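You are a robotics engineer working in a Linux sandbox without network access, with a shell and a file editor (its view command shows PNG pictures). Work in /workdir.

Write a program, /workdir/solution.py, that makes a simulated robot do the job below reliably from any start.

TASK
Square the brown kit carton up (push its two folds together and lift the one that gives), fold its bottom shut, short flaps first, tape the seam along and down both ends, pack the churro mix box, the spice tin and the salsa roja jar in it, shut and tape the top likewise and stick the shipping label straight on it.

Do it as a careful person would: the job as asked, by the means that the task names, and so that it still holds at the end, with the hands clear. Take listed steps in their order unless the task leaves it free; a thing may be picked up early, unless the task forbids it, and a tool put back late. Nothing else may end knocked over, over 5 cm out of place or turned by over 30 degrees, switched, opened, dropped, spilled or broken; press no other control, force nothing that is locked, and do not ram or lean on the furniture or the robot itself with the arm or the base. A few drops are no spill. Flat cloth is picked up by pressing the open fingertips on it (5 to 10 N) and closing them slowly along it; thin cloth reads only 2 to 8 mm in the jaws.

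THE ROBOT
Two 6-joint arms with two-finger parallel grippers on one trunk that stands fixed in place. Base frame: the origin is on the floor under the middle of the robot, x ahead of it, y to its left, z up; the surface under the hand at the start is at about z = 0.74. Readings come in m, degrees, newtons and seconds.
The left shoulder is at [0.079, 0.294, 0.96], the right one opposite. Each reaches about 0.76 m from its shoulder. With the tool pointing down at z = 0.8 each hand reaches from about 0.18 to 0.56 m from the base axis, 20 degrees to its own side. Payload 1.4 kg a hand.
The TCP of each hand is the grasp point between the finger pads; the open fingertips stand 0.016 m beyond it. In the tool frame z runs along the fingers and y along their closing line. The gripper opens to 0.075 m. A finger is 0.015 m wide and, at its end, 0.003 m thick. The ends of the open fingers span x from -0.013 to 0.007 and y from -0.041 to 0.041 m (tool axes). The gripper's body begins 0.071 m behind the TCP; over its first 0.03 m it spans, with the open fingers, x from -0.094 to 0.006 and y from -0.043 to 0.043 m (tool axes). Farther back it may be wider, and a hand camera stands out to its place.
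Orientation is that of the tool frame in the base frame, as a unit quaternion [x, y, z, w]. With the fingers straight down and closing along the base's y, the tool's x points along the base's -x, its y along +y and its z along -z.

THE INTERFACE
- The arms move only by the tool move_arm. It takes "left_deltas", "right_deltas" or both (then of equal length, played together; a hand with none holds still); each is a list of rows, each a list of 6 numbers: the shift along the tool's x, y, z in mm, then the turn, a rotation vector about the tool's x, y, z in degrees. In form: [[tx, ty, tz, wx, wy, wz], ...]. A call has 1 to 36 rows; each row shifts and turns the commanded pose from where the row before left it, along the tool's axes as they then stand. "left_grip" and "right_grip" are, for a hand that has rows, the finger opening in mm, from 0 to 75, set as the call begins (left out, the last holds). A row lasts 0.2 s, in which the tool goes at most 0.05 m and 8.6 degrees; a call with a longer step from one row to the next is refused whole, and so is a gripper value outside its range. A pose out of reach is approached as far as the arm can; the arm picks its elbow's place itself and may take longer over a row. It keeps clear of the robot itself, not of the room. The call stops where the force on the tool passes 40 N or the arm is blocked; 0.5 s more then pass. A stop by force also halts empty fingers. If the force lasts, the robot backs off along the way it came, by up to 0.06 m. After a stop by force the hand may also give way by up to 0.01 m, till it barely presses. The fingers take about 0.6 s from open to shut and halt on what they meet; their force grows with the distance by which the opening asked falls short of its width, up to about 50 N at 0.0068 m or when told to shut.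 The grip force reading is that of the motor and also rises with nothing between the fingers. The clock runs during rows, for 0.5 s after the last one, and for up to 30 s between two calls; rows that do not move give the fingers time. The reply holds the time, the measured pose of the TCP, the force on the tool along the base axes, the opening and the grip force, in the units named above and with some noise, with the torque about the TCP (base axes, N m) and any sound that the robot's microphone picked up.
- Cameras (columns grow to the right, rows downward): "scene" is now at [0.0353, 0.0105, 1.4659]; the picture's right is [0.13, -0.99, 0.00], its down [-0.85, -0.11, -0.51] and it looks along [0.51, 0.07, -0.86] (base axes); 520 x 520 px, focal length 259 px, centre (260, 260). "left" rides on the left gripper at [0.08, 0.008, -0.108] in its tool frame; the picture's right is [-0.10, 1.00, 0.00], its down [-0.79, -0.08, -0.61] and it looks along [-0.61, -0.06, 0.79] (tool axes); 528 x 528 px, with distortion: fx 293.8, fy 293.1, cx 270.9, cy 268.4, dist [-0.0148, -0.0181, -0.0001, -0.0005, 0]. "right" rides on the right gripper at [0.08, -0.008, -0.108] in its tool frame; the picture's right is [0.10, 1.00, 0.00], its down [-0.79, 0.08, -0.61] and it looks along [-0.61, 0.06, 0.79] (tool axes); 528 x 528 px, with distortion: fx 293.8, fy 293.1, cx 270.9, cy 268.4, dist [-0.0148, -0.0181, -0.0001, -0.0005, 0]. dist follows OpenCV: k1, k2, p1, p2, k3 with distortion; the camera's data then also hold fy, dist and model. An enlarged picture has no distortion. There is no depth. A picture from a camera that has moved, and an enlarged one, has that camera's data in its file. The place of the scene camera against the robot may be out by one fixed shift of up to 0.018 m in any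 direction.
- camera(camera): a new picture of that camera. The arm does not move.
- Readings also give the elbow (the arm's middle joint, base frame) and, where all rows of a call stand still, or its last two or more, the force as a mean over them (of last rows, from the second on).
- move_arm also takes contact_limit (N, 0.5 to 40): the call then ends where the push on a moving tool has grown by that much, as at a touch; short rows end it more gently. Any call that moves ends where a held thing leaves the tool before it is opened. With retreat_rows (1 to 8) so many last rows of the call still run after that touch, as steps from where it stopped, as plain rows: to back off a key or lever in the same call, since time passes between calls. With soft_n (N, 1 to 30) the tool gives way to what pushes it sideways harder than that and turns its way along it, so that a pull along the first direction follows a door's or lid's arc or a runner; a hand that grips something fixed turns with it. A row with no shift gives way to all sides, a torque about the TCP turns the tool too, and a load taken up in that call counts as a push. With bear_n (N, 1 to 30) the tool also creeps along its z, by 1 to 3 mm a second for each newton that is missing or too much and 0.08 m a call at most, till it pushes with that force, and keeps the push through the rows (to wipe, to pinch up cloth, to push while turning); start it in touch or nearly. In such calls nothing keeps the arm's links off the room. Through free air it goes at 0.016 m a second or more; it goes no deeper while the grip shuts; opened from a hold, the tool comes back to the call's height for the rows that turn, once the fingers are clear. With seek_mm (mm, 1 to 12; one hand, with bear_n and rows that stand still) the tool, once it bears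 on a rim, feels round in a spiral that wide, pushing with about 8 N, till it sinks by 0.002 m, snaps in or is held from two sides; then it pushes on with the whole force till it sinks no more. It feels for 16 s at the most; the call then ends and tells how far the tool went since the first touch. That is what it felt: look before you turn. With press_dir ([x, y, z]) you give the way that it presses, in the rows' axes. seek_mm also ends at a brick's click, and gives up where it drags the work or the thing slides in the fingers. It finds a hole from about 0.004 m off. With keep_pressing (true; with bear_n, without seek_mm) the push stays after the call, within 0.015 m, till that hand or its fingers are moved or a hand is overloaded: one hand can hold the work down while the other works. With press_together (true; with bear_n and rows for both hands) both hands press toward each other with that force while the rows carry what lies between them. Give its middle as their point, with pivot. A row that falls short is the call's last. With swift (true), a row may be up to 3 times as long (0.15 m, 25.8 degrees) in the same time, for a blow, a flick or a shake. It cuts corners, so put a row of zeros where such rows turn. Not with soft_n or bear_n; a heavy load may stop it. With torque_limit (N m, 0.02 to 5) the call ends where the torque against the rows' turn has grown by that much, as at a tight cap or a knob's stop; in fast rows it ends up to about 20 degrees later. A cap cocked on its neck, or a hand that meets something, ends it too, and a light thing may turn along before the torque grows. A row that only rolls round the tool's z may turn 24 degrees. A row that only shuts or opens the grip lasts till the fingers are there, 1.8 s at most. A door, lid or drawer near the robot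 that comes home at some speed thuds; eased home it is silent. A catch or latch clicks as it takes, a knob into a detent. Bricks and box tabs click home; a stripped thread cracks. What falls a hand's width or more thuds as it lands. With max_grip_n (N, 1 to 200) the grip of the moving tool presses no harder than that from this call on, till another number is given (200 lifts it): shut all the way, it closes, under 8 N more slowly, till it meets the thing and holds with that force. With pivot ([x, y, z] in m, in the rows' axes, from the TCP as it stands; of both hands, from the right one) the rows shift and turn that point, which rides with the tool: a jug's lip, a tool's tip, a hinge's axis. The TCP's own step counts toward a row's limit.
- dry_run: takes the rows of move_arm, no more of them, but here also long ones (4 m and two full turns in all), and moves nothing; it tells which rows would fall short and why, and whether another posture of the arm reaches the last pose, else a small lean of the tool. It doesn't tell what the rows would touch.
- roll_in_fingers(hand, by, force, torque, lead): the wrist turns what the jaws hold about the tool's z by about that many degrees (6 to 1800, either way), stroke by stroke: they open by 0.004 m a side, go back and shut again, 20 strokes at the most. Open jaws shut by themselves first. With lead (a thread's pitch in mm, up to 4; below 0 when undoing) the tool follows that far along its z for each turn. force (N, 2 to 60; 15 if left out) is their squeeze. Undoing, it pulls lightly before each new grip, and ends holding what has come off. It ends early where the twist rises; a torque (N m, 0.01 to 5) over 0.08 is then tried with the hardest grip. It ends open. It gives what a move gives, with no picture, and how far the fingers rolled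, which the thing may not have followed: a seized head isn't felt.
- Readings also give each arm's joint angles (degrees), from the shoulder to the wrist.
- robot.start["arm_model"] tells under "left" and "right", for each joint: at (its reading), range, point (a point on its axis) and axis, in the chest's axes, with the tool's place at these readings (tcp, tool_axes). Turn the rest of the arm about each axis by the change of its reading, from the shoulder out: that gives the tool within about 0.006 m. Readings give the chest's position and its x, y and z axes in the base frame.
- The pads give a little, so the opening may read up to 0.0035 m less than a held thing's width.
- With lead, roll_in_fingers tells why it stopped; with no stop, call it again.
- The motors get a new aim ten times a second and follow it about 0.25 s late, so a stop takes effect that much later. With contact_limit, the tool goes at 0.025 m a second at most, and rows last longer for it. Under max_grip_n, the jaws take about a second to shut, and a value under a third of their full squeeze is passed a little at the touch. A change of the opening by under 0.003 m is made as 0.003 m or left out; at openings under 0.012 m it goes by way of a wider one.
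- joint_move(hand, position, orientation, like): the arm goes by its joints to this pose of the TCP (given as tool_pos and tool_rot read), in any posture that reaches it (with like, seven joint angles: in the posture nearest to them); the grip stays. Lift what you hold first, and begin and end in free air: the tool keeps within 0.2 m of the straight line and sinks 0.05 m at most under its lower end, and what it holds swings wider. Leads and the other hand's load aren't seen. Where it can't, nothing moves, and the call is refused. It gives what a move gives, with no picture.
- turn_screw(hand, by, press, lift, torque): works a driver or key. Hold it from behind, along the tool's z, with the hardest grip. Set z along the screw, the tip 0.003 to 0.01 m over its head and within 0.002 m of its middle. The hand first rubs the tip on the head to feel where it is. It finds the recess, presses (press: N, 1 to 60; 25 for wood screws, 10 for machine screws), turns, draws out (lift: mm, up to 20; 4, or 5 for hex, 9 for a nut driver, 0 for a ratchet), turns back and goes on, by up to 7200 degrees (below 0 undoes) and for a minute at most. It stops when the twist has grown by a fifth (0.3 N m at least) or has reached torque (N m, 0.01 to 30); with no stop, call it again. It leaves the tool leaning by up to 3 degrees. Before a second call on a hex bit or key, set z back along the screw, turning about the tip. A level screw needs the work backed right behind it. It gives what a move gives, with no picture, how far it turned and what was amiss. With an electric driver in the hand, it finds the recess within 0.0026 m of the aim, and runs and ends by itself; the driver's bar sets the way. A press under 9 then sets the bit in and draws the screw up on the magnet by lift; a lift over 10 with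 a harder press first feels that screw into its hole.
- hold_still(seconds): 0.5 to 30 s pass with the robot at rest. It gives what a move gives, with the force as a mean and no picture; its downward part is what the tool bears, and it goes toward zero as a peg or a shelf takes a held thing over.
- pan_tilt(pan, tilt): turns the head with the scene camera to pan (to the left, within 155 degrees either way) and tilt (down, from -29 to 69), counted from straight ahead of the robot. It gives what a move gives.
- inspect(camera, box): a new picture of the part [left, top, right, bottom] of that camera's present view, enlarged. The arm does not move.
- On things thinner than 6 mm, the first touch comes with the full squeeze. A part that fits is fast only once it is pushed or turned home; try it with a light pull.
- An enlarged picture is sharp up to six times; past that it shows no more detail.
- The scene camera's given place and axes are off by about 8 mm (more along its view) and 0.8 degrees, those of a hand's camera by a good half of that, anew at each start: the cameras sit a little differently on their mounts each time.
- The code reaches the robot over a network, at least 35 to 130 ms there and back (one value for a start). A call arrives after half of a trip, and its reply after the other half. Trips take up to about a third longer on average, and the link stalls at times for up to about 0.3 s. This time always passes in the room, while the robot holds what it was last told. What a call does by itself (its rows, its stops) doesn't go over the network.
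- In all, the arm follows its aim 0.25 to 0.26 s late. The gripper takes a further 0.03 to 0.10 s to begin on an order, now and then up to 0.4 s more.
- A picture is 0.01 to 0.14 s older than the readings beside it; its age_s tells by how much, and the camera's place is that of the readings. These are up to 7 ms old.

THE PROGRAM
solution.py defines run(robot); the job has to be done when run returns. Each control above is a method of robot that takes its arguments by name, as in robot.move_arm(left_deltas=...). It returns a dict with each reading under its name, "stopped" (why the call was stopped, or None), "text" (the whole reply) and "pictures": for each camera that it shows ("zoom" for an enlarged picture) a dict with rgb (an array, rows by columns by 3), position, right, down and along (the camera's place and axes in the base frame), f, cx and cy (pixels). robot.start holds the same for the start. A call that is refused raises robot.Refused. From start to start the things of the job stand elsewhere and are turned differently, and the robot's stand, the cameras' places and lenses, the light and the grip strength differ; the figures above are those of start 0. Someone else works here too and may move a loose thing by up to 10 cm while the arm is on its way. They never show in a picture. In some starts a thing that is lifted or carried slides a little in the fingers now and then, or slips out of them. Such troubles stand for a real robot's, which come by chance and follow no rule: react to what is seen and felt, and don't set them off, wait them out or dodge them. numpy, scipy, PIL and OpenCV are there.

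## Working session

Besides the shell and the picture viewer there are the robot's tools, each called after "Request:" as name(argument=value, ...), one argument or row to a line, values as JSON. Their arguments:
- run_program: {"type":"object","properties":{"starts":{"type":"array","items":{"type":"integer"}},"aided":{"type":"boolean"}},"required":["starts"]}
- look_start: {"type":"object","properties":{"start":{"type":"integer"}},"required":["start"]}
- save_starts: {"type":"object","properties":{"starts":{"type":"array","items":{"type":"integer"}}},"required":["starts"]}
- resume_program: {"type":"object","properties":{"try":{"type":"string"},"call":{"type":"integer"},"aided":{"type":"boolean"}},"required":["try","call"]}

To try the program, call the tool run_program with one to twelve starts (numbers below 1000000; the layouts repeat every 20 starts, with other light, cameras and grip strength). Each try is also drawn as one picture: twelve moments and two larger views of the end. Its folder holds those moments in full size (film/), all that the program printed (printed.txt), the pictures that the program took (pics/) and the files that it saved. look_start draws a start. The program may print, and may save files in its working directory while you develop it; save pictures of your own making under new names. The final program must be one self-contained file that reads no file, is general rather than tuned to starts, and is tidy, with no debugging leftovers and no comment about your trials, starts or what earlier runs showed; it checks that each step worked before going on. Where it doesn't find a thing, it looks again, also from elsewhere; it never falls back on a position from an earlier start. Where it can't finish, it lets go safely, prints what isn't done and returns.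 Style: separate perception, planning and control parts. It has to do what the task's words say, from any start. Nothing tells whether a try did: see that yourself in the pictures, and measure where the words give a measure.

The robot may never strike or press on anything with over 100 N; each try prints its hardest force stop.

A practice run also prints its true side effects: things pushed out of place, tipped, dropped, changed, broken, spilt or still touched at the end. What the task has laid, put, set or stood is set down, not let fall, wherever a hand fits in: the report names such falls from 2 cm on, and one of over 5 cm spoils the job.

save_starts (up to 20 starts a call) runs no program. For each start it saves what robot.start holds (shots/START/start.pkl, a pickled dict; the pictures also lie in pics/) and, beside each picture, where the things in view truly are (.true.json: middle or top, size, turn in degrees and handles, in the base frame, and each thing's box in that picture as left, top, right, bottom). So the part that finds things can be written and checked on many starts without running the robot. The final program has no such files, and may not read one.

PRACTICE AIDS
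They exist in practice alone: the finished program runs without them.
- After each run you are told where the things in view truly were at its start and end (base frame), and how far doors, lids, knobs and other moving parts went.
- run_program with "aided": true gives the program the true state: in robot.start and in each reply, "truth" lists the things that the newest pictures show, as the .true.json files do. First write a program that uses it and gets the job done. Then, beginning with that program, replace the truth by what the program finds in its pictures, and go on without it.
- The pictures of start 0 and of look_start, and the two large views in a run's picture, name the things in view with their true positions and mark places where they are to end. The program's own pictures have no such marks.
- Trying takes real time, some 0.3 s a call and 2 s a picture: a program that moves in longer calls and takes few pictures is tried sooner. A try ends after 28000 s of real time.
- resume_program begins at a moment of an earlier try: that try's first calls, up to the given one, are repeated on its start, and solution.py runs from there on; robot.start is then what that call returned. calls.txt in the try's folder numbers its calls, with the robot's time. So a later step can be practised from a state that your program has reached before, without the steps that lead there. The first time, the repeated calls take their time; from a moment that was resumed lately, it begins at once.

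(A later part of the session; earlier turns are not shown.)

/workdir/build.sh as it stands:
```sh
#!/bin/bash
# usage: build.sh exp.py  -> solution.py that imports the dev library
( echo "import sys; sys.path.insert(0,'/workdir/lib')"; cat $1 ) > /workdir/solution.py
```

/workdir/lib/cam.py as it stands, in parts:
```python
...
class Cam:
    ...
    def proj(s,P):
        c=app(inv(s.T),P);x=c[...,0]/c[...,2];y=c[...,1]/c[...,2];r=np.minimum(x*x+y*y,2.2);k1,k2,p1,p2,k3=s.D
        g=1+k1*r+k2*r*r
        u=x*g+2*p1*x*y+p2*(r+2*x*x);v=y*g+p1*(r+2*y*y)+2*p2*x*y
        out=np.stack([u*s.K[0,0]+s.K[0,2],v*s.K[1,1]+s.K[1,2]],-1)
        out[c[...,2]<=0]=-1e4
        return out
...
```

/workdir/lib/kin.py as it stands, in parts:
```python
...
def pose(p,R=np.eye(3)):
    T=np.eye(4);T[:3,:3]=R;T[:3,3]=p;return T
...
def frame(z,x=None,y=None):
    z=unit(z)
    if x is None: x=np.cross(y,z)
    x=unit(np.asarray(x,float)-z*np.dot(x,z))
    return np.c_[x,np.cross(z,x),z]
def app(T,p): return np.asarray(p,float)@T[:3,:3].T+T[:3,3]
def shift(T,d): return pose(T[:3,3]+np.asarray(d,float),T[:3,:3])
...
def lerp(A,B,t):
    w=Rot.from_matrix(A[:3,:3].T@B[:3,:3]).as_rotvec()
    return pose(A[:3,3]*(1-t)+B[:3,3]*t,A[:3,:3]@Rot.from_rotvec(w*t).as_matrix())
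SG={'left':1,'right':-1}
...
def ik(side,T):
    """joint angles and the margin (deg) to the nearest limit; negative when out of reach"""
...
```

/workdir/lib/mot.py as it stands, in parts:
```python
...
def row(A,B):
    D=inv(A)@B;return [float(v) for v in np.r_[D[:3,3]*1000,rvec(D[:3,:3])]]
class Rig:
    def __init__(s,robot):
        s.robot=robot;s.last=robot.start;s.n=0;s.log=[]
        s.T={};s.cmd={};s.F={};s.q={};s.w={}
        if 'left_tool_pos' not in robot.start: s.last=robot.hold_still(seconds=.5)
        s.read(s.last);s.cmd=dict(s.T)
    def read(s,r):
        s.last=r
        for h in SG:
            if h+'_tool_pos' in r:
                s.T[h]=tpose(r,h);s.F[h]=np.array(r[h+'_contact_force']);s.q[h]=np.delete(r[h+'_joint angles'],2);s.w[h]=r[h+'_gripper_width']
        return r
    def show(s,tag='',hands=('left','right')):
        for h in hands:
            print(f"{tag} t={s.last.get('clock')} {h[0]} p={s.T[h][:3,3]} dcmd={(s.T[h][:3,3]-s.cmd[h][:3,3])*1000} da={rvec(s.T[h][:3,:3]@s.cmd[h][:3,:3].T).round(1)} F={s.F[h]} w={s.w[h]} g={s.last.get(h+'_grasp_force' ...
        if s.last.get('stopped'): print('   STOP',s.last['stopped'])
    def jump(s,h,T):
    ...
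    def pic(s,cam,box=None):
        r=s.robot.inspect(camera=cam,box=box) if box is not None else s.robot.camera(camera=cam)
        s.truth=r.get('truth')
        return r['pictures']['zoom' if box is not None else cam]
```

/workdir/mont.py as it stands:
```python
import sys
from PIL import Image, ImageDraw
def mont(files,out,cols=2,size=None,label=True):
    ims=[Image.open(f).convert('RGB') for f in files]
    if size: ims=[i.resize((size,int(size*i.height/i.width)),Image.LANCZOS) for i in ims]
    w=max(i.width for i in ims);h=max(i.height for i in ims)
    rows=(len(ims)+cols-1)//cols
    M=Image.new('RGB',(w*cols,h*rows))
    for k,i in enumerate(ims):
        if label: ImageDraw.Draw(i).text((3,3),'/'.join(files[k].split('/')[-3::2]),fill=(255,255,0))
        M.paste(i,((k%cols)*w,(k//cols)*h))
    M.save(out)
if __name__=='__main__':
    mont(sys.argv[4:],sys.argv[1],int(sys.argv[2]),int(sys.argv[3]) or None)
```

View /workdir/m.png

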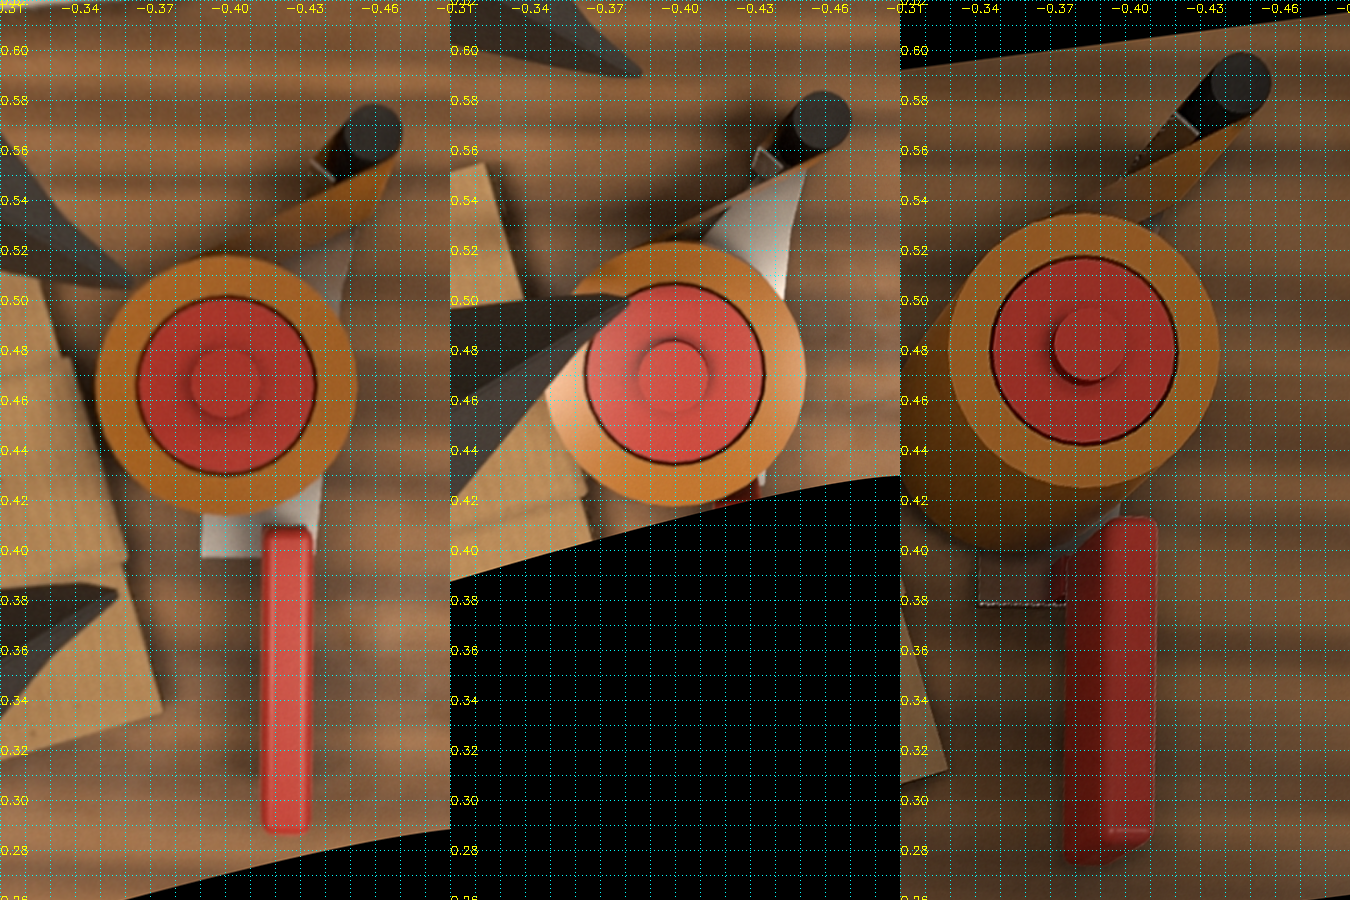

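```bash
cd /workdir
cat >> lib/mot.py <<'E'
    def go(s,left=None,right=None,v=.12,w=30,grip=None,hold=0,**opt):
        """follow waypoint lists (or single poses) with one or both hands"""
        paths={h:(p if isinstance(p,list) else [p]) for h,p in (('left',left),('right',right)) if p is not None}
        n=max(len(p) for p in paths.values());seq={h:[] for h in paths};cur={h:s.cmd[h] for h in paths}
        for k in range(n):
            nxt={h:p[min(k,len(p)-1)] for h,p in paths.items()};m=1
            for h in paths:
                d=np.array(row(cur[h],nxt[h]));m=max(m,int(np.ceil(max(np.linalg.norm(d[:3])/(v*200),np.linalg.norm(d[3:])/(w*.2))-1e-6)))
            for h in paths: seq[h]+=[lerp(cur[h],nxt[h],(i+1)/m) for i in range(m)]
            cur=nxt
        for h in paths:
            seq[h]+=[seq[h][-1]]*hold
            ms=[ik(h,T) for T in seq[h]];k=int(np.argmin([m[1] for m in ms]))
            if ms[k][1]<0: print('WARN reach',h,k,len(ms),ms[k])
        N=len(next(iter(seq.values())))
        for i in range(0,N,36):
            args=dict(opt)
            for h in paths:
                part=[s.cmd[h]]+seq[h][i:i+36];args[h+'_deltas']=[row(a,b) for a,b in zip(part,part[1:])];s.cmd[h]=part[-1]
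                if grip and h in grip and i==0: args[h+'_grip']=grip[h]
            r=s.read(s.robot.move_arm(**args))
            if r.get('truth'): s.truth=r['truth']
            if r['stopped']:
                print('   STOP',r['stopped'])
                for h in paths: s.cmd[h]=s.T[h]
                break
        return r
    def grip(s,rows=3,**g):
        o={k:g.pop(k) for k in list(g) if k not in SG}
        return s.go(**{h:s.cmd[h] for h in g},grip=g,hold=rows-1,**o)
    def snap(s,centre,size=.5,tag=''):
        from cam import Cam
        c=Cam(s.scene0);uv=c.proj(np.array(centre,float));half=size/2*c.K[0,0]/np.linalg.norm(c.T[:3,3]-centre)
        uv=np.clip(uv,half,520-half)
        p=s.pic('scene',[int(uv[0]-half),int(uv[1]-half),int(uv[0]+half),int(uv[1]+half)]);s.state(tag);return p
    def state(s,tag=''):
        o=[]
        for t in s.truth or []:
            n=t['name'].replace('brown kit carton','C')
            if 'now' in t: o.append(''.join(w[0] if w not in('bottom','back') else w[:2] for w in n.split()[1:])+f"={t['now']:.0f}")
            elif n=='C' or 'tape' in n or 'label' in n and 'feeder' not in n: o.append(f"{n}{t.get('centre')} y{t.get('yaw')} t{t.get('tilt')}")
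        print('  #',tag,' '.join(sorted(o)))
def thing(truth,name):
    for t in truth:
        if t['name']==name: return t
E
sed -i "s/s.read(s.last);s.cmd=dict(s.T)/s.read(s.last);s.cmd=dict(s.T);s.truth=robot.start.get('truth');s.scene0=(robot.start.get('pictures') or {}).get('scene') or s.pic('scene')/" lib/mot.py
cat > dev/e2.py <<'E'
from mot import *
def run(robot):
    g=Rig(robot)
    c=thing(g.truth,'brown kit carton');yaw=np.radians(c['yaw']);e=np.array([np.cos(yaw),np.sin(yaw),0]);a=np.cross(Z,e)
    O=np.array(c['centre']);O[2]=.74
    def tip(p,lean):
        # lean>0: pointing to the right (+e)
        z=-Z*np.cos(np.radians(lean))+e*np.sin(np.radians(lean));R=frame(z,x=-a)
        return pose(p-R@[-.003,0,.016],R)
    L=lambda s,h,lean=0: tip(O+e*s+Z*h,lean)
    r=g.go(left=L(-.135,.12,10),right=L(.285,.15,-10),grip=dict(left=0,right=0));g.show('above')
    print(list(r['pictures']))
    g.go(left=L(-.135,.02,10),right=L(.275,.03,-10));g.show('low');g.snap(O+e*.075)
    g.go(left=L(-.135,-.01,10),contact_limit=6,v=.02);g.show('touch',['left'])
    g.go(right=L(.275,-.01,-10),contact_limit=6,v=.02);g.show('touch',['right'])
    g.snap(O+e*.075)
    print(g.last['text'])
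E
./build.sh dev/e2.py
```

```text
(no output)
```

Request:
run_program(
  starts=[0],
  aided=true,
)

```text
start 0: the program ran to its end; ended at 10 s after 6 calls; force stops 0; side effects: none; picture: runs/004_start0/film.png
truly, at the start (base frame, m): brown kit carton middle [0.371, -0.08, 0.742], turned -73.0 degrees; churro mix box middle [0.433, 0.207, 0.759], turned 23.0 degrees; brown kit carton inside top [0.328, -0.093, 0.818], turned -73.0 degrees; spice tin middle [0.299, 0.126, 0.756], turned 25.0 degrees; salsa roja jar middle [0.494, 0.386, 0.76], turned -111.0 degrees; shipping label middle [0.582, 0.175, 0.815], turned -97.0 degrees; brown kit carton left bottom flap middle [0.28, -0.071, 0.748], turned to 0.0 degrees (shut 90.0, open 0.0); brown kit carton left wall middle [0.361, -0.047, 0.748], turned to 2.0 degrees (shut 90.0, open 0.0); brown kit carton front bottom flap middle [0.286, -0.106, 0.742], turned to 0.0 degrees (shut 90.0, open 0.0); brown kit carton left top flap middle [0.442, -0.022, 0.748], turned to 0.0 degrees (shut 90.0, open 0.0); brown kit carton front top flap middle [0.456, -0.055, 0.742], turned to 0.0 degrees (shut 90.0, open 0.0); brown kit carton back wall middle [0.414, -0.224, 0.751], turned to 178.0 degrees (shut 90.0, open 0.0); brown kit carton back bottom flap middle [0.329, -0.249, 0.751], turned to 0.0 degrees (shut 90.0, open 0.0); brown kit carton back top flap middle [0.499, -0.198, 0.751], turned to 0.0 degrees (shut 90.0, open 0.0); label feeder middle [0.608, 0.171, 0.777], turned -97.0 degrees; red tape gun middle [0.436, -0.404, 0.769], turned 0.0 degrees
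truly, at the end (base frame, m): brown kit carton middle [0.371, -0.08, 0.742], turned -73.0 degrees; churro mix box middle [0.433, 0.207, 0.759], turned 23.0 degrees; brown kit carton inside top [0.328, -0.093, 0.818], turned -73.0 degrees; spice tin middle [0.299, 0.126, 0.756], turned 25.0 degrees; salsa roja jar middle [0.494, 0.386, 0.76], turned -111.0 degrees; shipping label middle [0.582, 0.175, 0.815], turned -97.0 degrees; red tape gun middle [0.436, -0.41, 0.769], turned -1.0 degrees; brown kit carton right wall middle [0.425, -0.258, 0.744], turned to 2.0 degrees (shut 90.0, open 0.0); brown kit carton left wall middle [0.361, -0.047, 0.748], turned to 2.0 degrees (shut 90.0, open 0.0); brown kit carton back wall middle [0.414, -0.224, 0.751], turned to 178.0 degrees (shut 90.0, open 0.0); brown kit carton left bottom flap middle [0.28, -0.071, 0.748], turned to 0.0 degrees (shut 90.0, open 0.0); brown kit carton right bottom flap middle [0.343, -0.282, 0.744], turned to -0.0 degrees (shut 90.0, open 0.0); brown kit carton left top flap middle [0.442, -0.022, 0.748], turned to 0.0 degrees (shut 90.0, open 0.0); brown kit carton back top flap middle [0.499, -0.198, 0.751], turned to 0.0 degrees (shut 90.0, open 0.0); brown kit carton back bottom flap middle [0.329, -0.249, 0.751], turned to 0.0 degrees (shut 90.0, open 0.0); brown kit carton front bottom flap middle [0.286, -0.106, 0.742], turned to 0.0 degrees (shut 90.0, open 0.0)
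truly, parts that move: brown kit carton left bottom flap turns from 90 (shut) to 0 (open) degrees: 0 at the start, 0 to 0 on the way, 0 at the end; brown kit carton left wall turns from 90 (shut) to 0 (open) degrees: 2 at the start, 2 to 2 on the way, 2 at the end; brown kit carton front bottom flap turns from 90 (shut) to 0 (open) degrees: 0 at the start, 0 to 0 on the way, 0 at the end; brown kit carton left top flap turns from 90 (shut) to 0 (open) degrees: 0 at the start, 0 to 0 on the way, 0 at the end; brown kit carton front top flap turns from 90 (shut) to 0 (open) degrees: 0 at the start, 0 to 0 on the way, 0 at the end; brown kit carton back wall turns from 90 (shut) to 0 (open) degrees: 178 at the start, 178 to 178 on the way, 178 at the end; brown kit carton back bottom flap turns from 90 (shut) to 0 (open) degrees: 0 at the start, 0 to 0 on the way, 0 at the end; brown kit carton back top flap turns from 90 (shut) to 0 (open) degrees: 0 at the start, 0 to 0 on the way, 0 at the end
7  33.2 111.6  26.9  84.   52.3]
low t=5.0 r p=[ 0.4524 -0.3433  0.8049] dcmd=[ 3.0544  3.2179 19.1431] da=[ 0.8 -0.7 -0.3] F=[-0.8 -0.4 10. ] w=0.0 g=38.4 q=[ -7.9  48.   77.6  58.1  80.  -24.9]
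  #  C[0.371, -0.08, 0.742] y-73.0 t0 babof=0 batf=0 baw=178 fbof=0 ftf=0 lbof=0 ltf=0 lw=2 red tape gun[0.436, -0.4, 0.772] y0.0 t9 shipping label[0.582, 0.175, 0.815] y-97.0 t0
   STOP stopped in row 8 (left hand): the force on the tool changed by as much as was asked; the commanded pose now lies on the row's line, as far along as the tool got
touch t=7.4 l p=[0.3282 0.0509 0.7548] dcmd=[0. 0. 0.] da=[0. 0. 0.] F=[ 0.6 -0.8  0.9] w=0.0 g=38.9 q=[ 34.7  36.8 112.4  22.6  84.   52.2]
   STOP stopped in row 8 (left hand): the force on the tool changed by as much as was asked; the commanded pose now lies on the row's line, as far along as the tool got
   STOP stopped in row 9 (right hand): the force on the tool changed by as much as was asked; the commanded pose now lies on the row's line, as far along as the tool got
touch t=9.7 r p=[ 0.4514 -0.3399  0.7838] dcmd=[0. 0. 0.] da=[0. 0. 0.] F=[ 2.6 -0.7 -0.6] w=0.0 g=38.7 q=[ -7.7  50.   79.2  54.9  79.2 -24.7]
   STOP stopped in row 9 (right hand): the force on the tool changed by as much as was asked; the commanded pose now lies on the row's line, as far along as the tool got
  #  C[0.371, -0.08, 0.742] y-73.0 t0 babof=0 batf=0 baw=178 fbof=0 ftf=0 lbof=0 ltf=0 lw=2 red tape gun[0.436, -0.41, 0.769] y-1.0 t0 shipping label[0.582, 0.175, 0.815] y-97.0 t0
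clock: 9.7
left_tool_pos: [0.3275, 0.0513, 0.7551]
left_tool_rot: [-0.148, 0.985, -0.086, 0.013]
left_contact_force: [-1.0, -0.4, 0.6]
left_moment: [0.05, 0.01, 0.03]
left_gripper_width: 0.0
left_grasp_force: 38.7
left_joint angles: [34.6, 36.8, 0.0, 112.2, 23.1, 83.8, 52.2]
left_elbow: [0.2068, 0.1989, 1.1709]
right_tool_pos: [0.4514, -0.3399, 0.7838]
right_tool_rot: [-0.144, 0.985, 0.1, -0.008]
right_contact_force: [2.6, -0.7, -0.6]
right_moment: [0.05, 0.06, -0.02]
right_gripper_width: 0.0
right_grasp_force: 38.7
right_joint angles: [-7.7, 50.0, 0.0, 79.2, 54.9, 79.2, -24.7]
right_elbow: [0.2799, -0.33, 1.1299]
right joints allow a turn about the tool's z of: [150.0, -90.0]
chest position: [0.0001, 0.0001, 0.9599]
chest axes: [[1.0, 0.0, 0.0], [0.0, 1.0, 0.0], [0.0, 0.0, 1.0]]
head pan, tilt: [7.3, 59.3]
stopped in row 9 (right hand): the force on the tool changed by as much as was asked; the commanded pose now lies on the row's line, as far along as the tool got
```

```bash
cd /workdir; grep -n "\['" runs/004_start0/printed.txt | head -3; ls runs/004_start0/pics | tr '\n' ' '; sed -i "s/        if s.last.get('stopped'): print('   STOP',s.last\['stopped'\])//; s/print('   STOP',r\['stopped'\])/print('   STOP',r['stopped'][:75])/" lib/mot.py
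cat > dev/e2.py <<'E'
from mot import *
def run(robot):
    g=Rig(robot)
    c=thing(g.truth,'brown kit carton');yaw=np.radians(c['yaw']);e=np.array([np.cos(yaw),np.sin(yaw),0]);a=np.cross(Z,e)
    O=np.array(c['centre']);O[2]=.74
    def tip(p,lean):
        # lean>0: pointing to the right (+e)
        z=-Z*np.cos(np.radians(lean))+e*np.sin(np.radians(lean));R=frame(z,x=-a)
        return pose(p-R@[-.003,0,.016],R)
    L=lambda s,h,lean=0: tip(O+e*s+Z*h,lean)
    r=g.go(left=L(-.13,.12,15),right=L(.28,.12,-35),grip=dict(left=0,right=0))
    g.go(left=L(-.13,.025,15),right=L(.28,.025,-35));g.show('low');g.snap(O+e*.075)
    g.go(left=L(-.13,-.02,15),contact_limit=6,v=.02);g.show('touch',['left'])
    g.go(right=L(.28,-.02,-35),contact_limit=6,v=.02);g.show('touch',['right'])
    hl=app(g.T['left'],[-.003,0,.016])[2]-.74;hr=app(g.T['right'],[-.003,0,.016])[2]-.74;print(hl,hr)
    g.go(left=L(-.13,hl+.001,15),right=L(.28,hr+.001,-35))
    g.go(left=L(-.112,hl+.001,15),right=L(.262,hr+.001,-35),v=.03);g.show('near');g.snap(O+e*.075)
    def at(A):
        t=np.radians(A);f=np.array([.11+.15*np.cos(t),.15*np.sin(t)]);d=.004+.02*min(1,A/30)
        return L(-.111,hl+.001,15+A*.3),L(f[0]-.006-d*.3*np.cos(t),hr+max(.001,f[1]-d),-35-A*.25)
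    A0=0
    for A in [8,25,60,90]:
        P=[at(x) for x in np.linspace(A0,A,6)];A0=A
        g.go(left=[p[0] for p in P],right=[p[1] for p in P],v=.05);g.show(str(A));g.snap(O+e*.075,tag=A)
    g.go(right=shift(g.cmd['right'],e*.06),v=.03);g.snap(O+e*.075,tag='released')
    g.read(robot.hold_still(seconds=10));g.snap(O+e*.075,tag='10 s')
E
./build.sh dev/e2.py
```

```text
000_left.json 000_left.png 000_right.json 000_right.png 000_scene.json 000_scene.png 003_zoom.json 003_zoom.png 007_zoom.json 007_zoom.png 
```

Request:
run_program(
  starts=[17],
  aided=true,
)

```text
start 17: the program ran to its end; ended at 33 s after 20 calls; force stops 0; side effects: none; picture: runs/005_start17/film.png
truly, at the start (base frame, m): brown kit carton middle [0.5, -0.03, 0.742], turned -90.0 degrees; churro mix box middle [0.505, 0.356, 0.759], turned 114.0 degrees; brown kit carton inside top [0.455, -0.03, 0.818], turned -90.0 degrees; spice tin middle [0.481, 0.23, 0.756], turned 21.0 degrees; salsa roja jar middle [0.365, 0.351, 0.76], turned 12.0 degrees; shipping label middle [0.615, 0.225, 0.815], turned -90.0 degrees; brown kit carton front bottom flap middle [0.411, -0.03, 0.742], turned to 0.0 degrees (shut 90.0, open 0.0); brown kit carton left bottom flap middle [0.415, 0.005, 0.748], turned to 0.0 degrees (shut 90.0, open 0.0); brown kit carton back bottom flap middle [0.411, -0.18, 0.751], turned to 0.0 degrees (shut 90.0, open 0.0); brown kit carton right bottom flap middle [0.415, -0.215, 0.744], turned to -0.0 degrees (shut 90.0, open 0.0); brown kit carton left wall middle [0.5, 0.005, 0.748], turned to 2.0 degrees (shut 90.0, open 0.0); brown kit carton back wall middle [0.5, -0.18, 0.751], turned to 178.0 degrees (shut 90.0, open 0.0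); label feeder middle [0.641, 0.225, 0.777], turned -90.0 degrees; brown kit carton left top flap middle [0.585, 0.005, 0.748], turned to 0.0 degrees (shut 90.0, open 0.0); brown kit carton front top flap middle [0.589, -0.03, 0.742], turned to 0.0 degrees (shut 90.0, open 0.0); brown kit carton back top flap middle [0.589, -0.18, 0.751], turned to 0.0 degrees (shut 90.0, open 0.0)
truly, at the end (base frame, m): brown kit carton middle [0.5, -0.03, 0.742], turned -90.0 degrees; churro mix box middle [0.505, 0.356, 0.759], turned 114.0 degrees; brown kit carton inside top [0.455, -0.03, 0.818], turned -90.0 degrees; spice tin middle [0.481, 0.23, 0.756], turned 21.0 degrees; salsa roja jar middle [0.365, 0.351, 0.76], turned 12.0 degrees; shipping label middle [0.615, 0.225, 0.815], turned -90.0 degrees; brown kit carton left wall middle [0.5, 0.005, 0.748], turned to 2.0 degrees (shut 90.0, open 0.0); brown kit carton left bottom flap middle [0.415, 0.005, 0.748], turned to 0.0 degrees (shut 90.0, open 0.0); brown kit carton left top flap middle [0.585, 0.005, 0.748], turned to 0.0 degrees (shut 90.0, open 0.0); brown kit carton front bottom flap middle [0.411, -0.03, 0.742], turned to 0.0 degrees (shut 90.0, open 0.0); brown kit carton back wall middle [0.5, -0.18, 0.751], turned to 178.0 degrees (shut 90.0, open 0.0); brown kit carton front top flap middle [0.589, -0.03, 0.742], turned to 0.0 degrees (shut 90.0, open 0.0); brown kit carton back bottom flap middle [0.411, -0.18, 0.751], turned to 0.0 degrees (shut 90.0, open 0.0); brown kit carton back top flap middle [0.589, -0.18, 0.751], turned to 0.0 degrees (shut 90.0, open 0.0); brown kit carton right top flap middle [0.585, -0.215, 0.744], turned to -0.0 degrees (shut 90.0, open 0.0); label feeder middle [0.641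, 0.225, 0.777], turned -90.0 degrees
truly, parts that move: brown kit carton front bottom flap turns from 90 (shut) to 0 (open) degrees: 0 at the start, 0 to 0 on the way, 0 at the end; brown kit carton left bottom flap turns from 90 (shut) to 0 (open) degrees: 0 at the start, 0 to 0 on the way, 0 at the end; brown kit carton back bottom flap turns from 90 (shut) to 0 (open) degrees: 0 at the start, 0 to 0 on the way, 0 at the end; brown kit carton right bottom flap turns from 90 (shut) to 0 (open) degrees: -0 at the start, -0 to -0 on the way, -0 at the end; brown kit carton left wall turns from 90 (shut) to 0 (open) degrees: 2 at the start, 2 to 2 on the way, 2 at the end; brown kit carton back wall turns from 90 (shut) to 0 (open) degrees: 178 at the start, 178 to 178 on the way, 178 at the end; brown kit carton left top flap turns from 90 (shut) to 0 (open) degrees: 0 at the start, 0 to 0 on the way, 0 at the end; brown kit carton front top flap turns from 90 (shut) to 0 (open) degrees: 0 at the start, 0 to 0 on the way, 0 at the end
 da=[-0.1  0.5 -0.1] F=[ 3.4 -1.  -1.3] w=0.0 g=41.1 q=[-11.5  66.5  55.6  66.3  56.  -13.8]
  #  C[0.5, -0.03, 0.742] y-90.0 t0 babof=0 batf=0 baw=178 fbof=0 ftf=0 lbof=0 ltf=0 lw=2 rbof=-0 red tape gun[0.529, -0.441, 0.769] y10.0 t0 shipping label[0.615, 0.225, 0.815] y-90.0 t0
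8 t=11.7 l p=[0.4955 0.0845 0.7707] dcmd=[-1.5    -1.2847 -3.0933] da=[ 0.3  0.3 -0.1] F=[ 2.  -0.5 -0.3] w=0.0 g=46.0 q=[19.1 64.8 54.8 54.9 73.8 19.8]
8 t=11.7 r p=[ 0.4968 -0.2896  0.7886] dcmd=[-0.2    -0.2035 -2.5058] da=[-0.2  0.4  0. ] F=[-1.2 -0.2 -1.1] w=0.0 g=41.2 q=[-10.5  65.3  55.9  67.   53.9 -13.1]
  # 8 C[0.5, -0.03, 0.742] y-90.0 t0 babof=0 batf=0 baw=178 fbof=0 ftf=0 lbof=0 ltf=0 lw=2 rbof=-0 red tape gun[0.529, -0.441, 0.769] y10.0 t0 shipping label[0.615, 0.225, 0.815] y-90.0 t0
25 t=13.6 l p=[0.4938 0.086  0.7682] dcmd=[-3.2    -1.1229 -5.1075] da=[0.2 0.5 0. ] F=[-6.9  1.6  0.9] w=0.0 g=46.0 q=[17.5 63.3 59.8 50.4 68.6 18.8]
25 t=13.6 r p=[ 0.4964 -0.2761  0.8167] dcmd=[-0.6    -1.2234 -4.8405] da=[-0.1  0.  -0.1] F=[ 3.6 -1.  -0.5] w=0.0 g=41.6 q=[-10.1  63.1  55.5  70.1  49.7 -13.1]
  # 25 C[0.5, -0.03, 0.742] y-90.0 t0 babof=0 batf=0 baw=178 fbof=0 ftf=0 lbof=0 ltf=0 lw=2 rbof=-0 red tape gun[0.529, -0.441, 0.769] y10.0 t0 shipping label[0.615, 0.225, 0.815] y-90.0 t0
60 t=16.5 l p=[0.4939 0.0886 0.7691] dcmd=[-3.1    -1.1142 -2.8442] da=[0.2 0.6 0.1] F=[-7.6  1.2  1. ] w=0.0 g=45.8 q=[14.2 61.9 65.8 43.8 58.2 16.8]
60 t=16.5 r p=[ 0.4967 -0.2204  0.8755] dcmd=[-0.3    -2.7433 -7.4735] da=[-0.1  0.7 -0.1] F=[-1.  -0.9 -0.4] w=0.0 g=41.9 q=[-5.6 58.5 54.9 73.9 40.5 -8.7]
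  # 60 C[0.5, -0.03, 0.742] y-90.0 t0 babof=0 batf=0 baw=178 fbof=0 ftf=0 lbof=0 ltf=0 lw=2 rbof=-0 shipping label[0.615, 0.225, 0.815] y-90.0 t0
90 t=19.4 l p=[0.4961 0.0911 0.7703] dcmd=[-0.9    -0.6061 -0.1158] da=[ 0.2  0.  -0.3] F=[-6.2  0.6  2.5] w=0.0 g=46.1 q=[11.5 62.2 69.  38.9 49.2 15. ]
90 t=19.4 r p=[ 0.4966 -0.1496  0.8968] dcmd=[-0.4    -2.1057 -4.5818] da=[-0.3  0.1 -0.1] F=[ 4.4 -1.   0.4] w=0.0 g=41.8 q=[ 1.3 53.5 63.1 61.4 32.8  2.4]
  # 90 C[0.5, -0.03, 0.742] y-90.0 t0 babof=0 batf=0 baw=178 fbof=0 ftf=0 lbof=0 ltf=0 lw=2 rbof=-0 shipping label[0.615, 0.225, 0.815] y-90.0 t0
  # released C[0.5, -0.03, 0.742] y-90.0 t0 babof=0 batf=0 baw=178 fbof=0 ftf=0 lbof=0 ltf=0 lw=2 rbof=-0 shipping label[0.615, 0.225, 0.815] y-90.0 t0
  # 10 s C[0.5, -0.03, 0.742] y-90.0 t0 babof=0 batf=0 baw=178 fbof=0 ftf=0 lbof=0 ltf=0 lw=2 rbof=-0 shipping label[0.615, 0.225, 0.815] y-90.0 t0
```

```bash
cd /workdir; R=runs/005_start17; head -14 $R/printed.txt | cut -c1-150; python3 mont.py m.png 4 400 $R/pics/*zoom.png
```

```text
low t=5.2 l p=[0.4987 0.1049 0.7825] dcmd=[1.7    0.7589 2.0452] da=[ 0.1 -0.3  0.2] F=[-6.9  2.2  1.4] w=0.0 g=46.8 q=[17.5 62.9 55.3 56.9 75.9 18.1]
low t=5.2 r p=[ 0.5007 -0.3194  0.7796] dcmd=[ 3.7    -0.2228  1.4936] da=[-0.1  0.   0.3] F=[-0.7  1.   1. ] w=0.0 g=41.5 q=[-13.3  69.1  49.6  70.5 
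  #  C[0.5, -0.03, 0.742] y-90.0 t0 babof=0 batf=0 baw=178 fbof=0 ftf=0 lbof=0 ltf=0 lw=2 rbof=-0 red tape gun[0.529, -0.441, 0.769] y10.0 t0 shipping
   STOP stopped in row 4 (left hand): the force on the tool changed by as much as w
touch t=6.7 l p=[0.497  0.1051 0.7746] dcmd=[0. 0. 0.] da=[0. 0. 0.] F=[-0.1 -0.3 -0.4] w=0.0 g=45.6 q=[17.6 63.3 56.4 55.6 75.9 18.2]
   STOP stopped in row 2 (right hand): the force on the tool changed by as much as 
touch t=7.8 r p=[ 0.5012 -0.3194  0.7799] dcmd=[0. 0. 0.] da=[0. 0. 0.] F=[-2.1  0.8 -1.3] w=0.0 g=41.8 q=[-13.2  69.1  49.5  70.6  56.2 -16.3]
0.017525446509317977 0.02678503937007881
near t=9.8 l p=[0.4969 0.0849 0.7751] dcmd=[-0.1    -1.2411  1.1197] da=[-0.1 -0.2  0. ] F=[-4.4  1.9  0.7] w=0.0 g=46.1 q=[19.7 64.9 53.1 56.6 75.9 2
near t=9.8 r p=[ 0.4955 -0.3025  0.777 ] dcmd=[-1.5    -1.3228 -3.8915] da=[-0.1  0.5 -0.1] F=[ 3.4 -1.  -1.3] w=0.0 g=41.1 q=[-11.5  66.5  55.6  66.3
  #  C[0.5, -0.03, 0.742] y-90.0 t0 babof=0 batf=0 baw=178 fbof=0 ftf=0 lbof=0 ltf=0 lw=2 rbof=-0 red tape gun[0.529, -0.441, 0.769] y10.0 t0 shipping
8 t=11.7 l p=[0.4955 0.0845 0.7707] dcmd=[-1.5    -1.2847 -3.0933] da=[ 0.3  0.3 -0.1] F=[ 2.  -0.5 -0.3] w=0.0 g=46.0 q=[19.1 64.8 54.8 54.9 73.8 19.
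8 t=11.7 r p=[ 0.4968 -0.2896  0.7886] dcmd=[-0.2    -0.2035 -2.5058] da=[-0.2  0.4  0. ] F=[-1.2 -0.2 -1.1] w=0.0 g=41.2 q=[-10.5  65.3  55.9  67.   
  # 8 C[0.5, -0.03, 0.742] y-90.0 t0 babof=0 batf=0 baw=178 fbof=0 ftf=0 lbof=0 ltf=0 lw=2 rbof=-0 red tape gun[0.529, -0.441, 0.769] y10.0 t0 shippin
```

View /workdir/m.png

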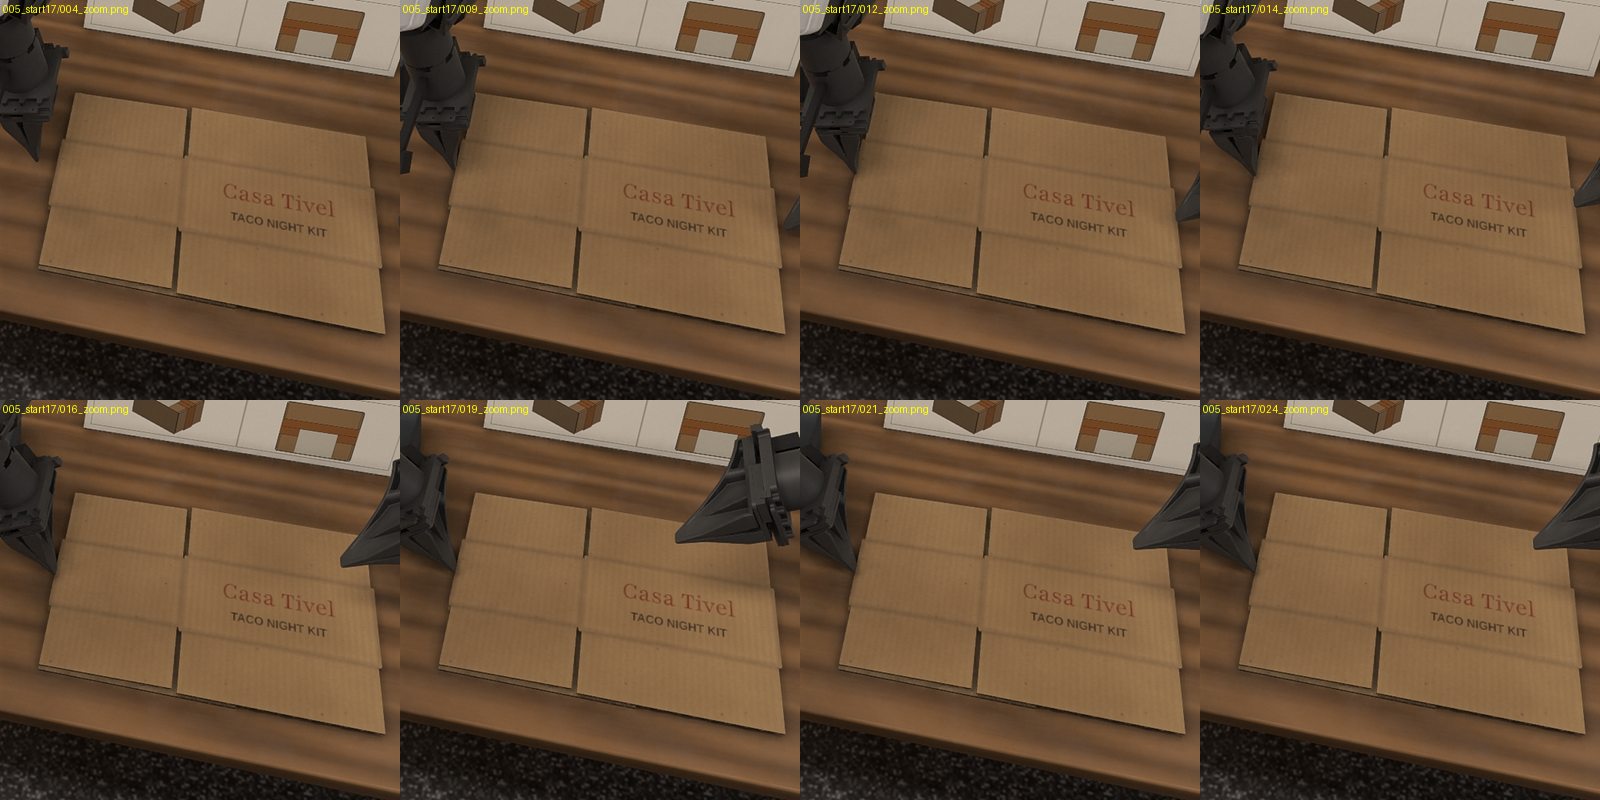

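```bash
cd /workdir; python3 - <<'E'
s=open('dev/e2.py').read()
s=s.replace("""    g.go(left=L(-.135,-.02,15),contact_limit=6,v=.02);g.show('touch',['left'])
""","")
a=s.index("    g.go(left=L(-.13,-.02,15)");b=s.index("    hl=app")
s=s[:a]+"""    for h in (.005,-.005,-.015):
        g.go(left=L(-.13,h,15),right=L(.28,h,-35),v=.04);g.show('touch')
"""+s[b:]
s=s.replace("g.show('low');g.snap(O+e*.075)","").replace("g.show(str(A));","").replace("    print(list(r['pictures']))\n","")
open('dev/e2.py','w').write(s)
s=open('lib/mot.py').read()
s=s.replace("""p={s.T[h][:3,3]} dcmd={(s.T[h][:3,3]-s.cmd[h][:3,3])*1000} da""","""p={s.T[h][:3,3].round(3)} d={((s.T[h][:3,3]-s.cmd[h][:3,3])*1000).round(0)} da""").replace(""" g={s.last.get(h+'_grasp_force')} q={s.q[h]}""",""" q={s.q[h].round(0)}""").replace("elif n=='C' or 'tape' in n or 'label' in n and 'feeder' not in n","elif n=='C' or any(w in n for w in s.watch)").replace("s.n=0;","s.watch=[];")
s=s.replace("print('  #',tag,' '.join(sorted(o)))","print('  #',tag,' '.join(sorted(o)))")
open('lib/mot.py','w').write(s)
E
./build.sh dev/e2.py
```

```text
(no output)
```

Request:
run_program(
  starts=[17],
  aided=true,
)

```text
start 17: the program ran to its end; ended at 33 s after 20 calls; force stops 0; side effects: tk carton is still touched; tk carton right is still touched; tk carton back is still touched; tk label feed is still touched; tk carton left is still touched; picture: runs/006_start17/film.png
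truly, at the start (base frame, m): brown kit carton middle [0.5, -0.03, 0.742], turned -90.0 degrees; churro mix box middle [0.505, 0.356, 0.759], turned 114.0 degrees; brown kit carton inside top [0.455, -0.03, 0.818], turned -90.0 degrees; spice tin middle [0.481, 0.23, 0.756], turned 21.0 degrees; salsa roja jar middle [0.365, 0.351, 0.76], turned 12.0 degrees; shipping label middle [0.615, 0.225, 0.815], turned -90.0 degrees; brown kit carton front bottom flap middle [0.411, -0.03, 0.742], turned to 0.0 degrees (shut 90.0, open 0.0); brown kit carton left bottom flap middle [0.415, 0.005, 0.748], turned to 0.0 degrees (shut 90.0, open 0.0); brown kit carton back bottom flap middle [0.411, -0.18, 0.751], turned to 0.0 degrees (shut 90.0, open 0.0); brown kit carton right bottom flap middle [0.415, -0.215, 0.744], turned to -0.0 degrees (shut 90.0, open 0.0); brown kit carton left wall middle [0.5, 0.005, 0.748], turned to 2.0 degrees (shut 90.0, open 0.0); brown kit carton back wall middle [0.5, -0.18, 0.751], turned to 178.0 degrees (shut 90.0, open 0.0); label feeder middle [0.641, 0.225, 0.777], turned -90.0 degrees; brown kit carton left top flap middle [0.585, 0.005, 0.748], turned to 0.0 degrees (shut 90.0, open 0.0); brown kit carton front top flap middle [0.589, -0.03, 0.742], turned to 0.0 degrees (shut 90.0, open 0.0); brown kit carton back top flap middle [0.589, -0.18, 0.751], turned to 0.0 degrees (shut 90.0, open 0.0)
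truly, at the end (base frame, m): brown kit carton middle [0.497, -0.03, 0.744], turned -91.0 degrees; churro mix box middle [0.505, 0.356, 0.759], turned 114.0 degrees; brown kit carton inside top [0.453, -0.031, 0.821], turned -91.0 degrees; spice tin middle [0.481, 0.23, 0.756], turned 21.0 degrees; salsa roja jar middle [0.365, 0.351, 0.76], turned 12.0 degrees; shipping label middle [0.615, 0.226, 0.815], turned -90.0 degrees; brown kit carton left wall middle [0.498, 0.055, 0.819], turned to 70.6 degrees (shut 90.0, open 0.0); brown kit carton right wall middle [0.496, -0.168, 0.813], turned to 70.6 degrees (shut 90.0, open 0.0); brown kit carton left bottom flap middle [0.413, 0.056, 0.819], turned to -0.0 degrees (shut 90.0, open 0.0); brown kit carton left top flap middle [0.583, 0.054, 0.819], turned to 0.0 degrees (shut 90.0, open 0.0); brown kit carton right top flap middle [0.581, -0.169, 0.813], turned to -0.0 degrees (shut 90.0, open 0.0); brown kit carton back wall middle [0.497, -0.083, 0.888], turned to 109.4 degrees (shut 90.0, open 0.0); brown kit carton right bottom flap middle [0.411, -0.167, 0.813], turned to -0.0 degrees (shut 90.0, open 0.0); brown kit carton front bottom flap middle [0.409, -0.029, 0.745], turned to 0.7 degrees (shut 90.0, open 0.0); brown kit carton back top flap middle [0.586, -0.084, 0.888], turned to 0.0 degrees (shut 90.0, open 0.0); brown kit carton front top flap middle [0.586, -0.031, 0.744], turned to -0.0 degrees (shut 90.0, open 0.0)
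truly, parts that move: brown kit carton front bottom flap turns from 90 (shut) to 0 (open) degrees: 0 at the start, 0 to 0.7 on the way, 0.7 at the end; brown kit carton left bottom flap turns from 90 (shut) to 0 (open) degrees: 0 at the start, 0 to 0 on the way, -0 at the end; brown kit carton back bottom flap turns from 90 (shut) to 0 (open) degrees: 0 at the start, 0 to 0 on the way, -0 at the end; brown kit carton right bottom flap turns from 90 (shut) to 0 (open) degrees: -0 at the start, -0 to -0 on the way, -0 at the end; brown kit carton left wall turns from 90 (shut) to 0 (open) degrees: 2 at the start, 2 to 94.6 on the way, 70.6 at the end; brown kit carton back wall turns from 90 (shut) to 0 (open) degrees: 178 at the start, 85.4 to 178 on the way, 109.4 at the end; brown kit carton left top flap turns from 90 (shut) to 0 (open) degrees: 0 at the start, 0 to 0 on the way, 0 at the end; brown kit carton front top flap turns from 90 (shut) to 0 (open) degrees: 0 at the start, 0 to 0 on the way, -0 at the end
touch t=6.3 l p=[0.498 0.104 0.765] d=[ 1. -0.  4.] da=[ 0.1 -0.5  0.1] F=[0.3 0.7 0.3] w=0.0 q=[18. 64. 57. 54. 76. 18.]
touch t=6.3 r p=[ 0.499 -0.318  0.762] d=[2. 1. 4.] da=[-0.3 -0.3  0.1] F=[-4.2  0.7  1.4] w=0.0 q=[-13.  70.  52.  67.  56. -16.]
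touch t=7.3 l p=[0.498 0.104 0.755] d=[1. 0. 5.] da=[ 0.1 -0.4  0.2] F=[-4.   0.   1.4] w=0.0 q=[18. 65. 58. 52. 76. 18.]
touch t=7.3 r p=[ 0.5   -0.319  0.761] d=[ 3. -0. 13.] da=[-0.2 -0.5  0.1] F=[-0.7  0.1  4. ] w=0.0 q=[-13.  70.  52.  66.  56. -16.]
touch t=8.3 l p=[0.498 0.104 0.755] d=[ 1. -0. 15.] da=[ 0.1 -0.4  0.2] F=[-0.7  0.3  4.4] w=0.0 q=[18. 65. 58. 52. 76. 18.]
touch t=8.3 r p=[ 0.5   -0.317  0.761] d=[ 3.  2. 22.] da=[ 0.7 -0.5 -0. ] F=[-3.6  2.6  6.3] w=0.0 q=[-13.  70.  52.  66.  55. -16.]
-0.000436213074973435 0.007639437520613357
near t=10.2 l p=[0.498 0.086 0.758] d=[1. 0. 2.] da=[-0.1 -0.2  0. ] F=[-3.5  0.6  0. ] w=0.0 q=[20. 67. 54. 54. 76. 20.]
near t=10.2 r p=[ 0.499 -0.302  0.762] d=[ 2. -0.  1.] da=[ 0.5 -0.2 -0.1] F=[ 0.8 -1.1  0.4] w=0.0 q=[-12.  68.  55.  64.  55. -14.]
  #  C[0.5, -0.03, 0.742] y-90.0 t0 babof=0 batf=0 baw=178 fbof=0 ftf=0 lbof=0 ltf=0 lw=2 rbof=-0
  # 8 C[0.499, -0.026, 0.743] y-90.0 t0 babof=0 batf=0 baw=178 fbof=0 ftf=0 lbof=0 ltf=0 lw=2 rbof=-0
  # 25 C[0.5, -0.022, 0.751] y-90.0 t5 babof=0 batf=0 baw=178 fbof=0 ftf=0 lbof=0 ltf=0 lw=2 rbof=-0
  # 60 C[0.499, -0.016, 0.749] y-90.0 t3 babof=0 batf=0 baw=149 fbof=0 ftf=-0 lbof=0 ltf=0 lw=31 rbof=-0
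  # 90 C[0.497, -0.03, 0.745] y-91.0 t2 batf=0 baw=85 fbof=1 ftf=-0 lbof=-0 ltf=0 lw=95 rbof=-0 rtf=-0 rw=95
  # released C[0.497, -0.03, 0.744] y-91.0 t1 batf=0 baw=109 fbof=1 ftf=-0 lbof=-0 ltf=0 lw=71 rbof=-0 rtf=-0 rw=71
  # 10 s C[0.497, -0.03, 0.744] y-91.0 t1 batf=0 baw=109 fbof=1 ftf=-0 lbof=-0 ltf=0 lw=71 rbof=-0 rtf=-0 rw=71
```

```bash
cd /workdir; R=runs/006_start17; python3 mont.py m.png 4 400 $R/pics/*zoom.png; cat $R/calls.txt | tr '\n' ';'
```

```text
1 3.6 s move_arm;2 5.1 s move_arm;3 6.3 s move_arm;4 7.3 s move_arm;5 8.3 s move_arm;6 9.1 s move_arm;7 10.2 s move_arm;8 10.3 s inspect;9 12.2 s move_arm;10 12.3 s inspect;11 14.1 s move_arm;12 14.2 s inspect;13 17.0 s move_arm;14 17.1 s inspect;15 19.9 s move_arm;16 19.9 s inspect;17 22.6 s move_arm;18 22.6 s inspect;19 33.2 s hold_still;20 33.3 s inspect;
```

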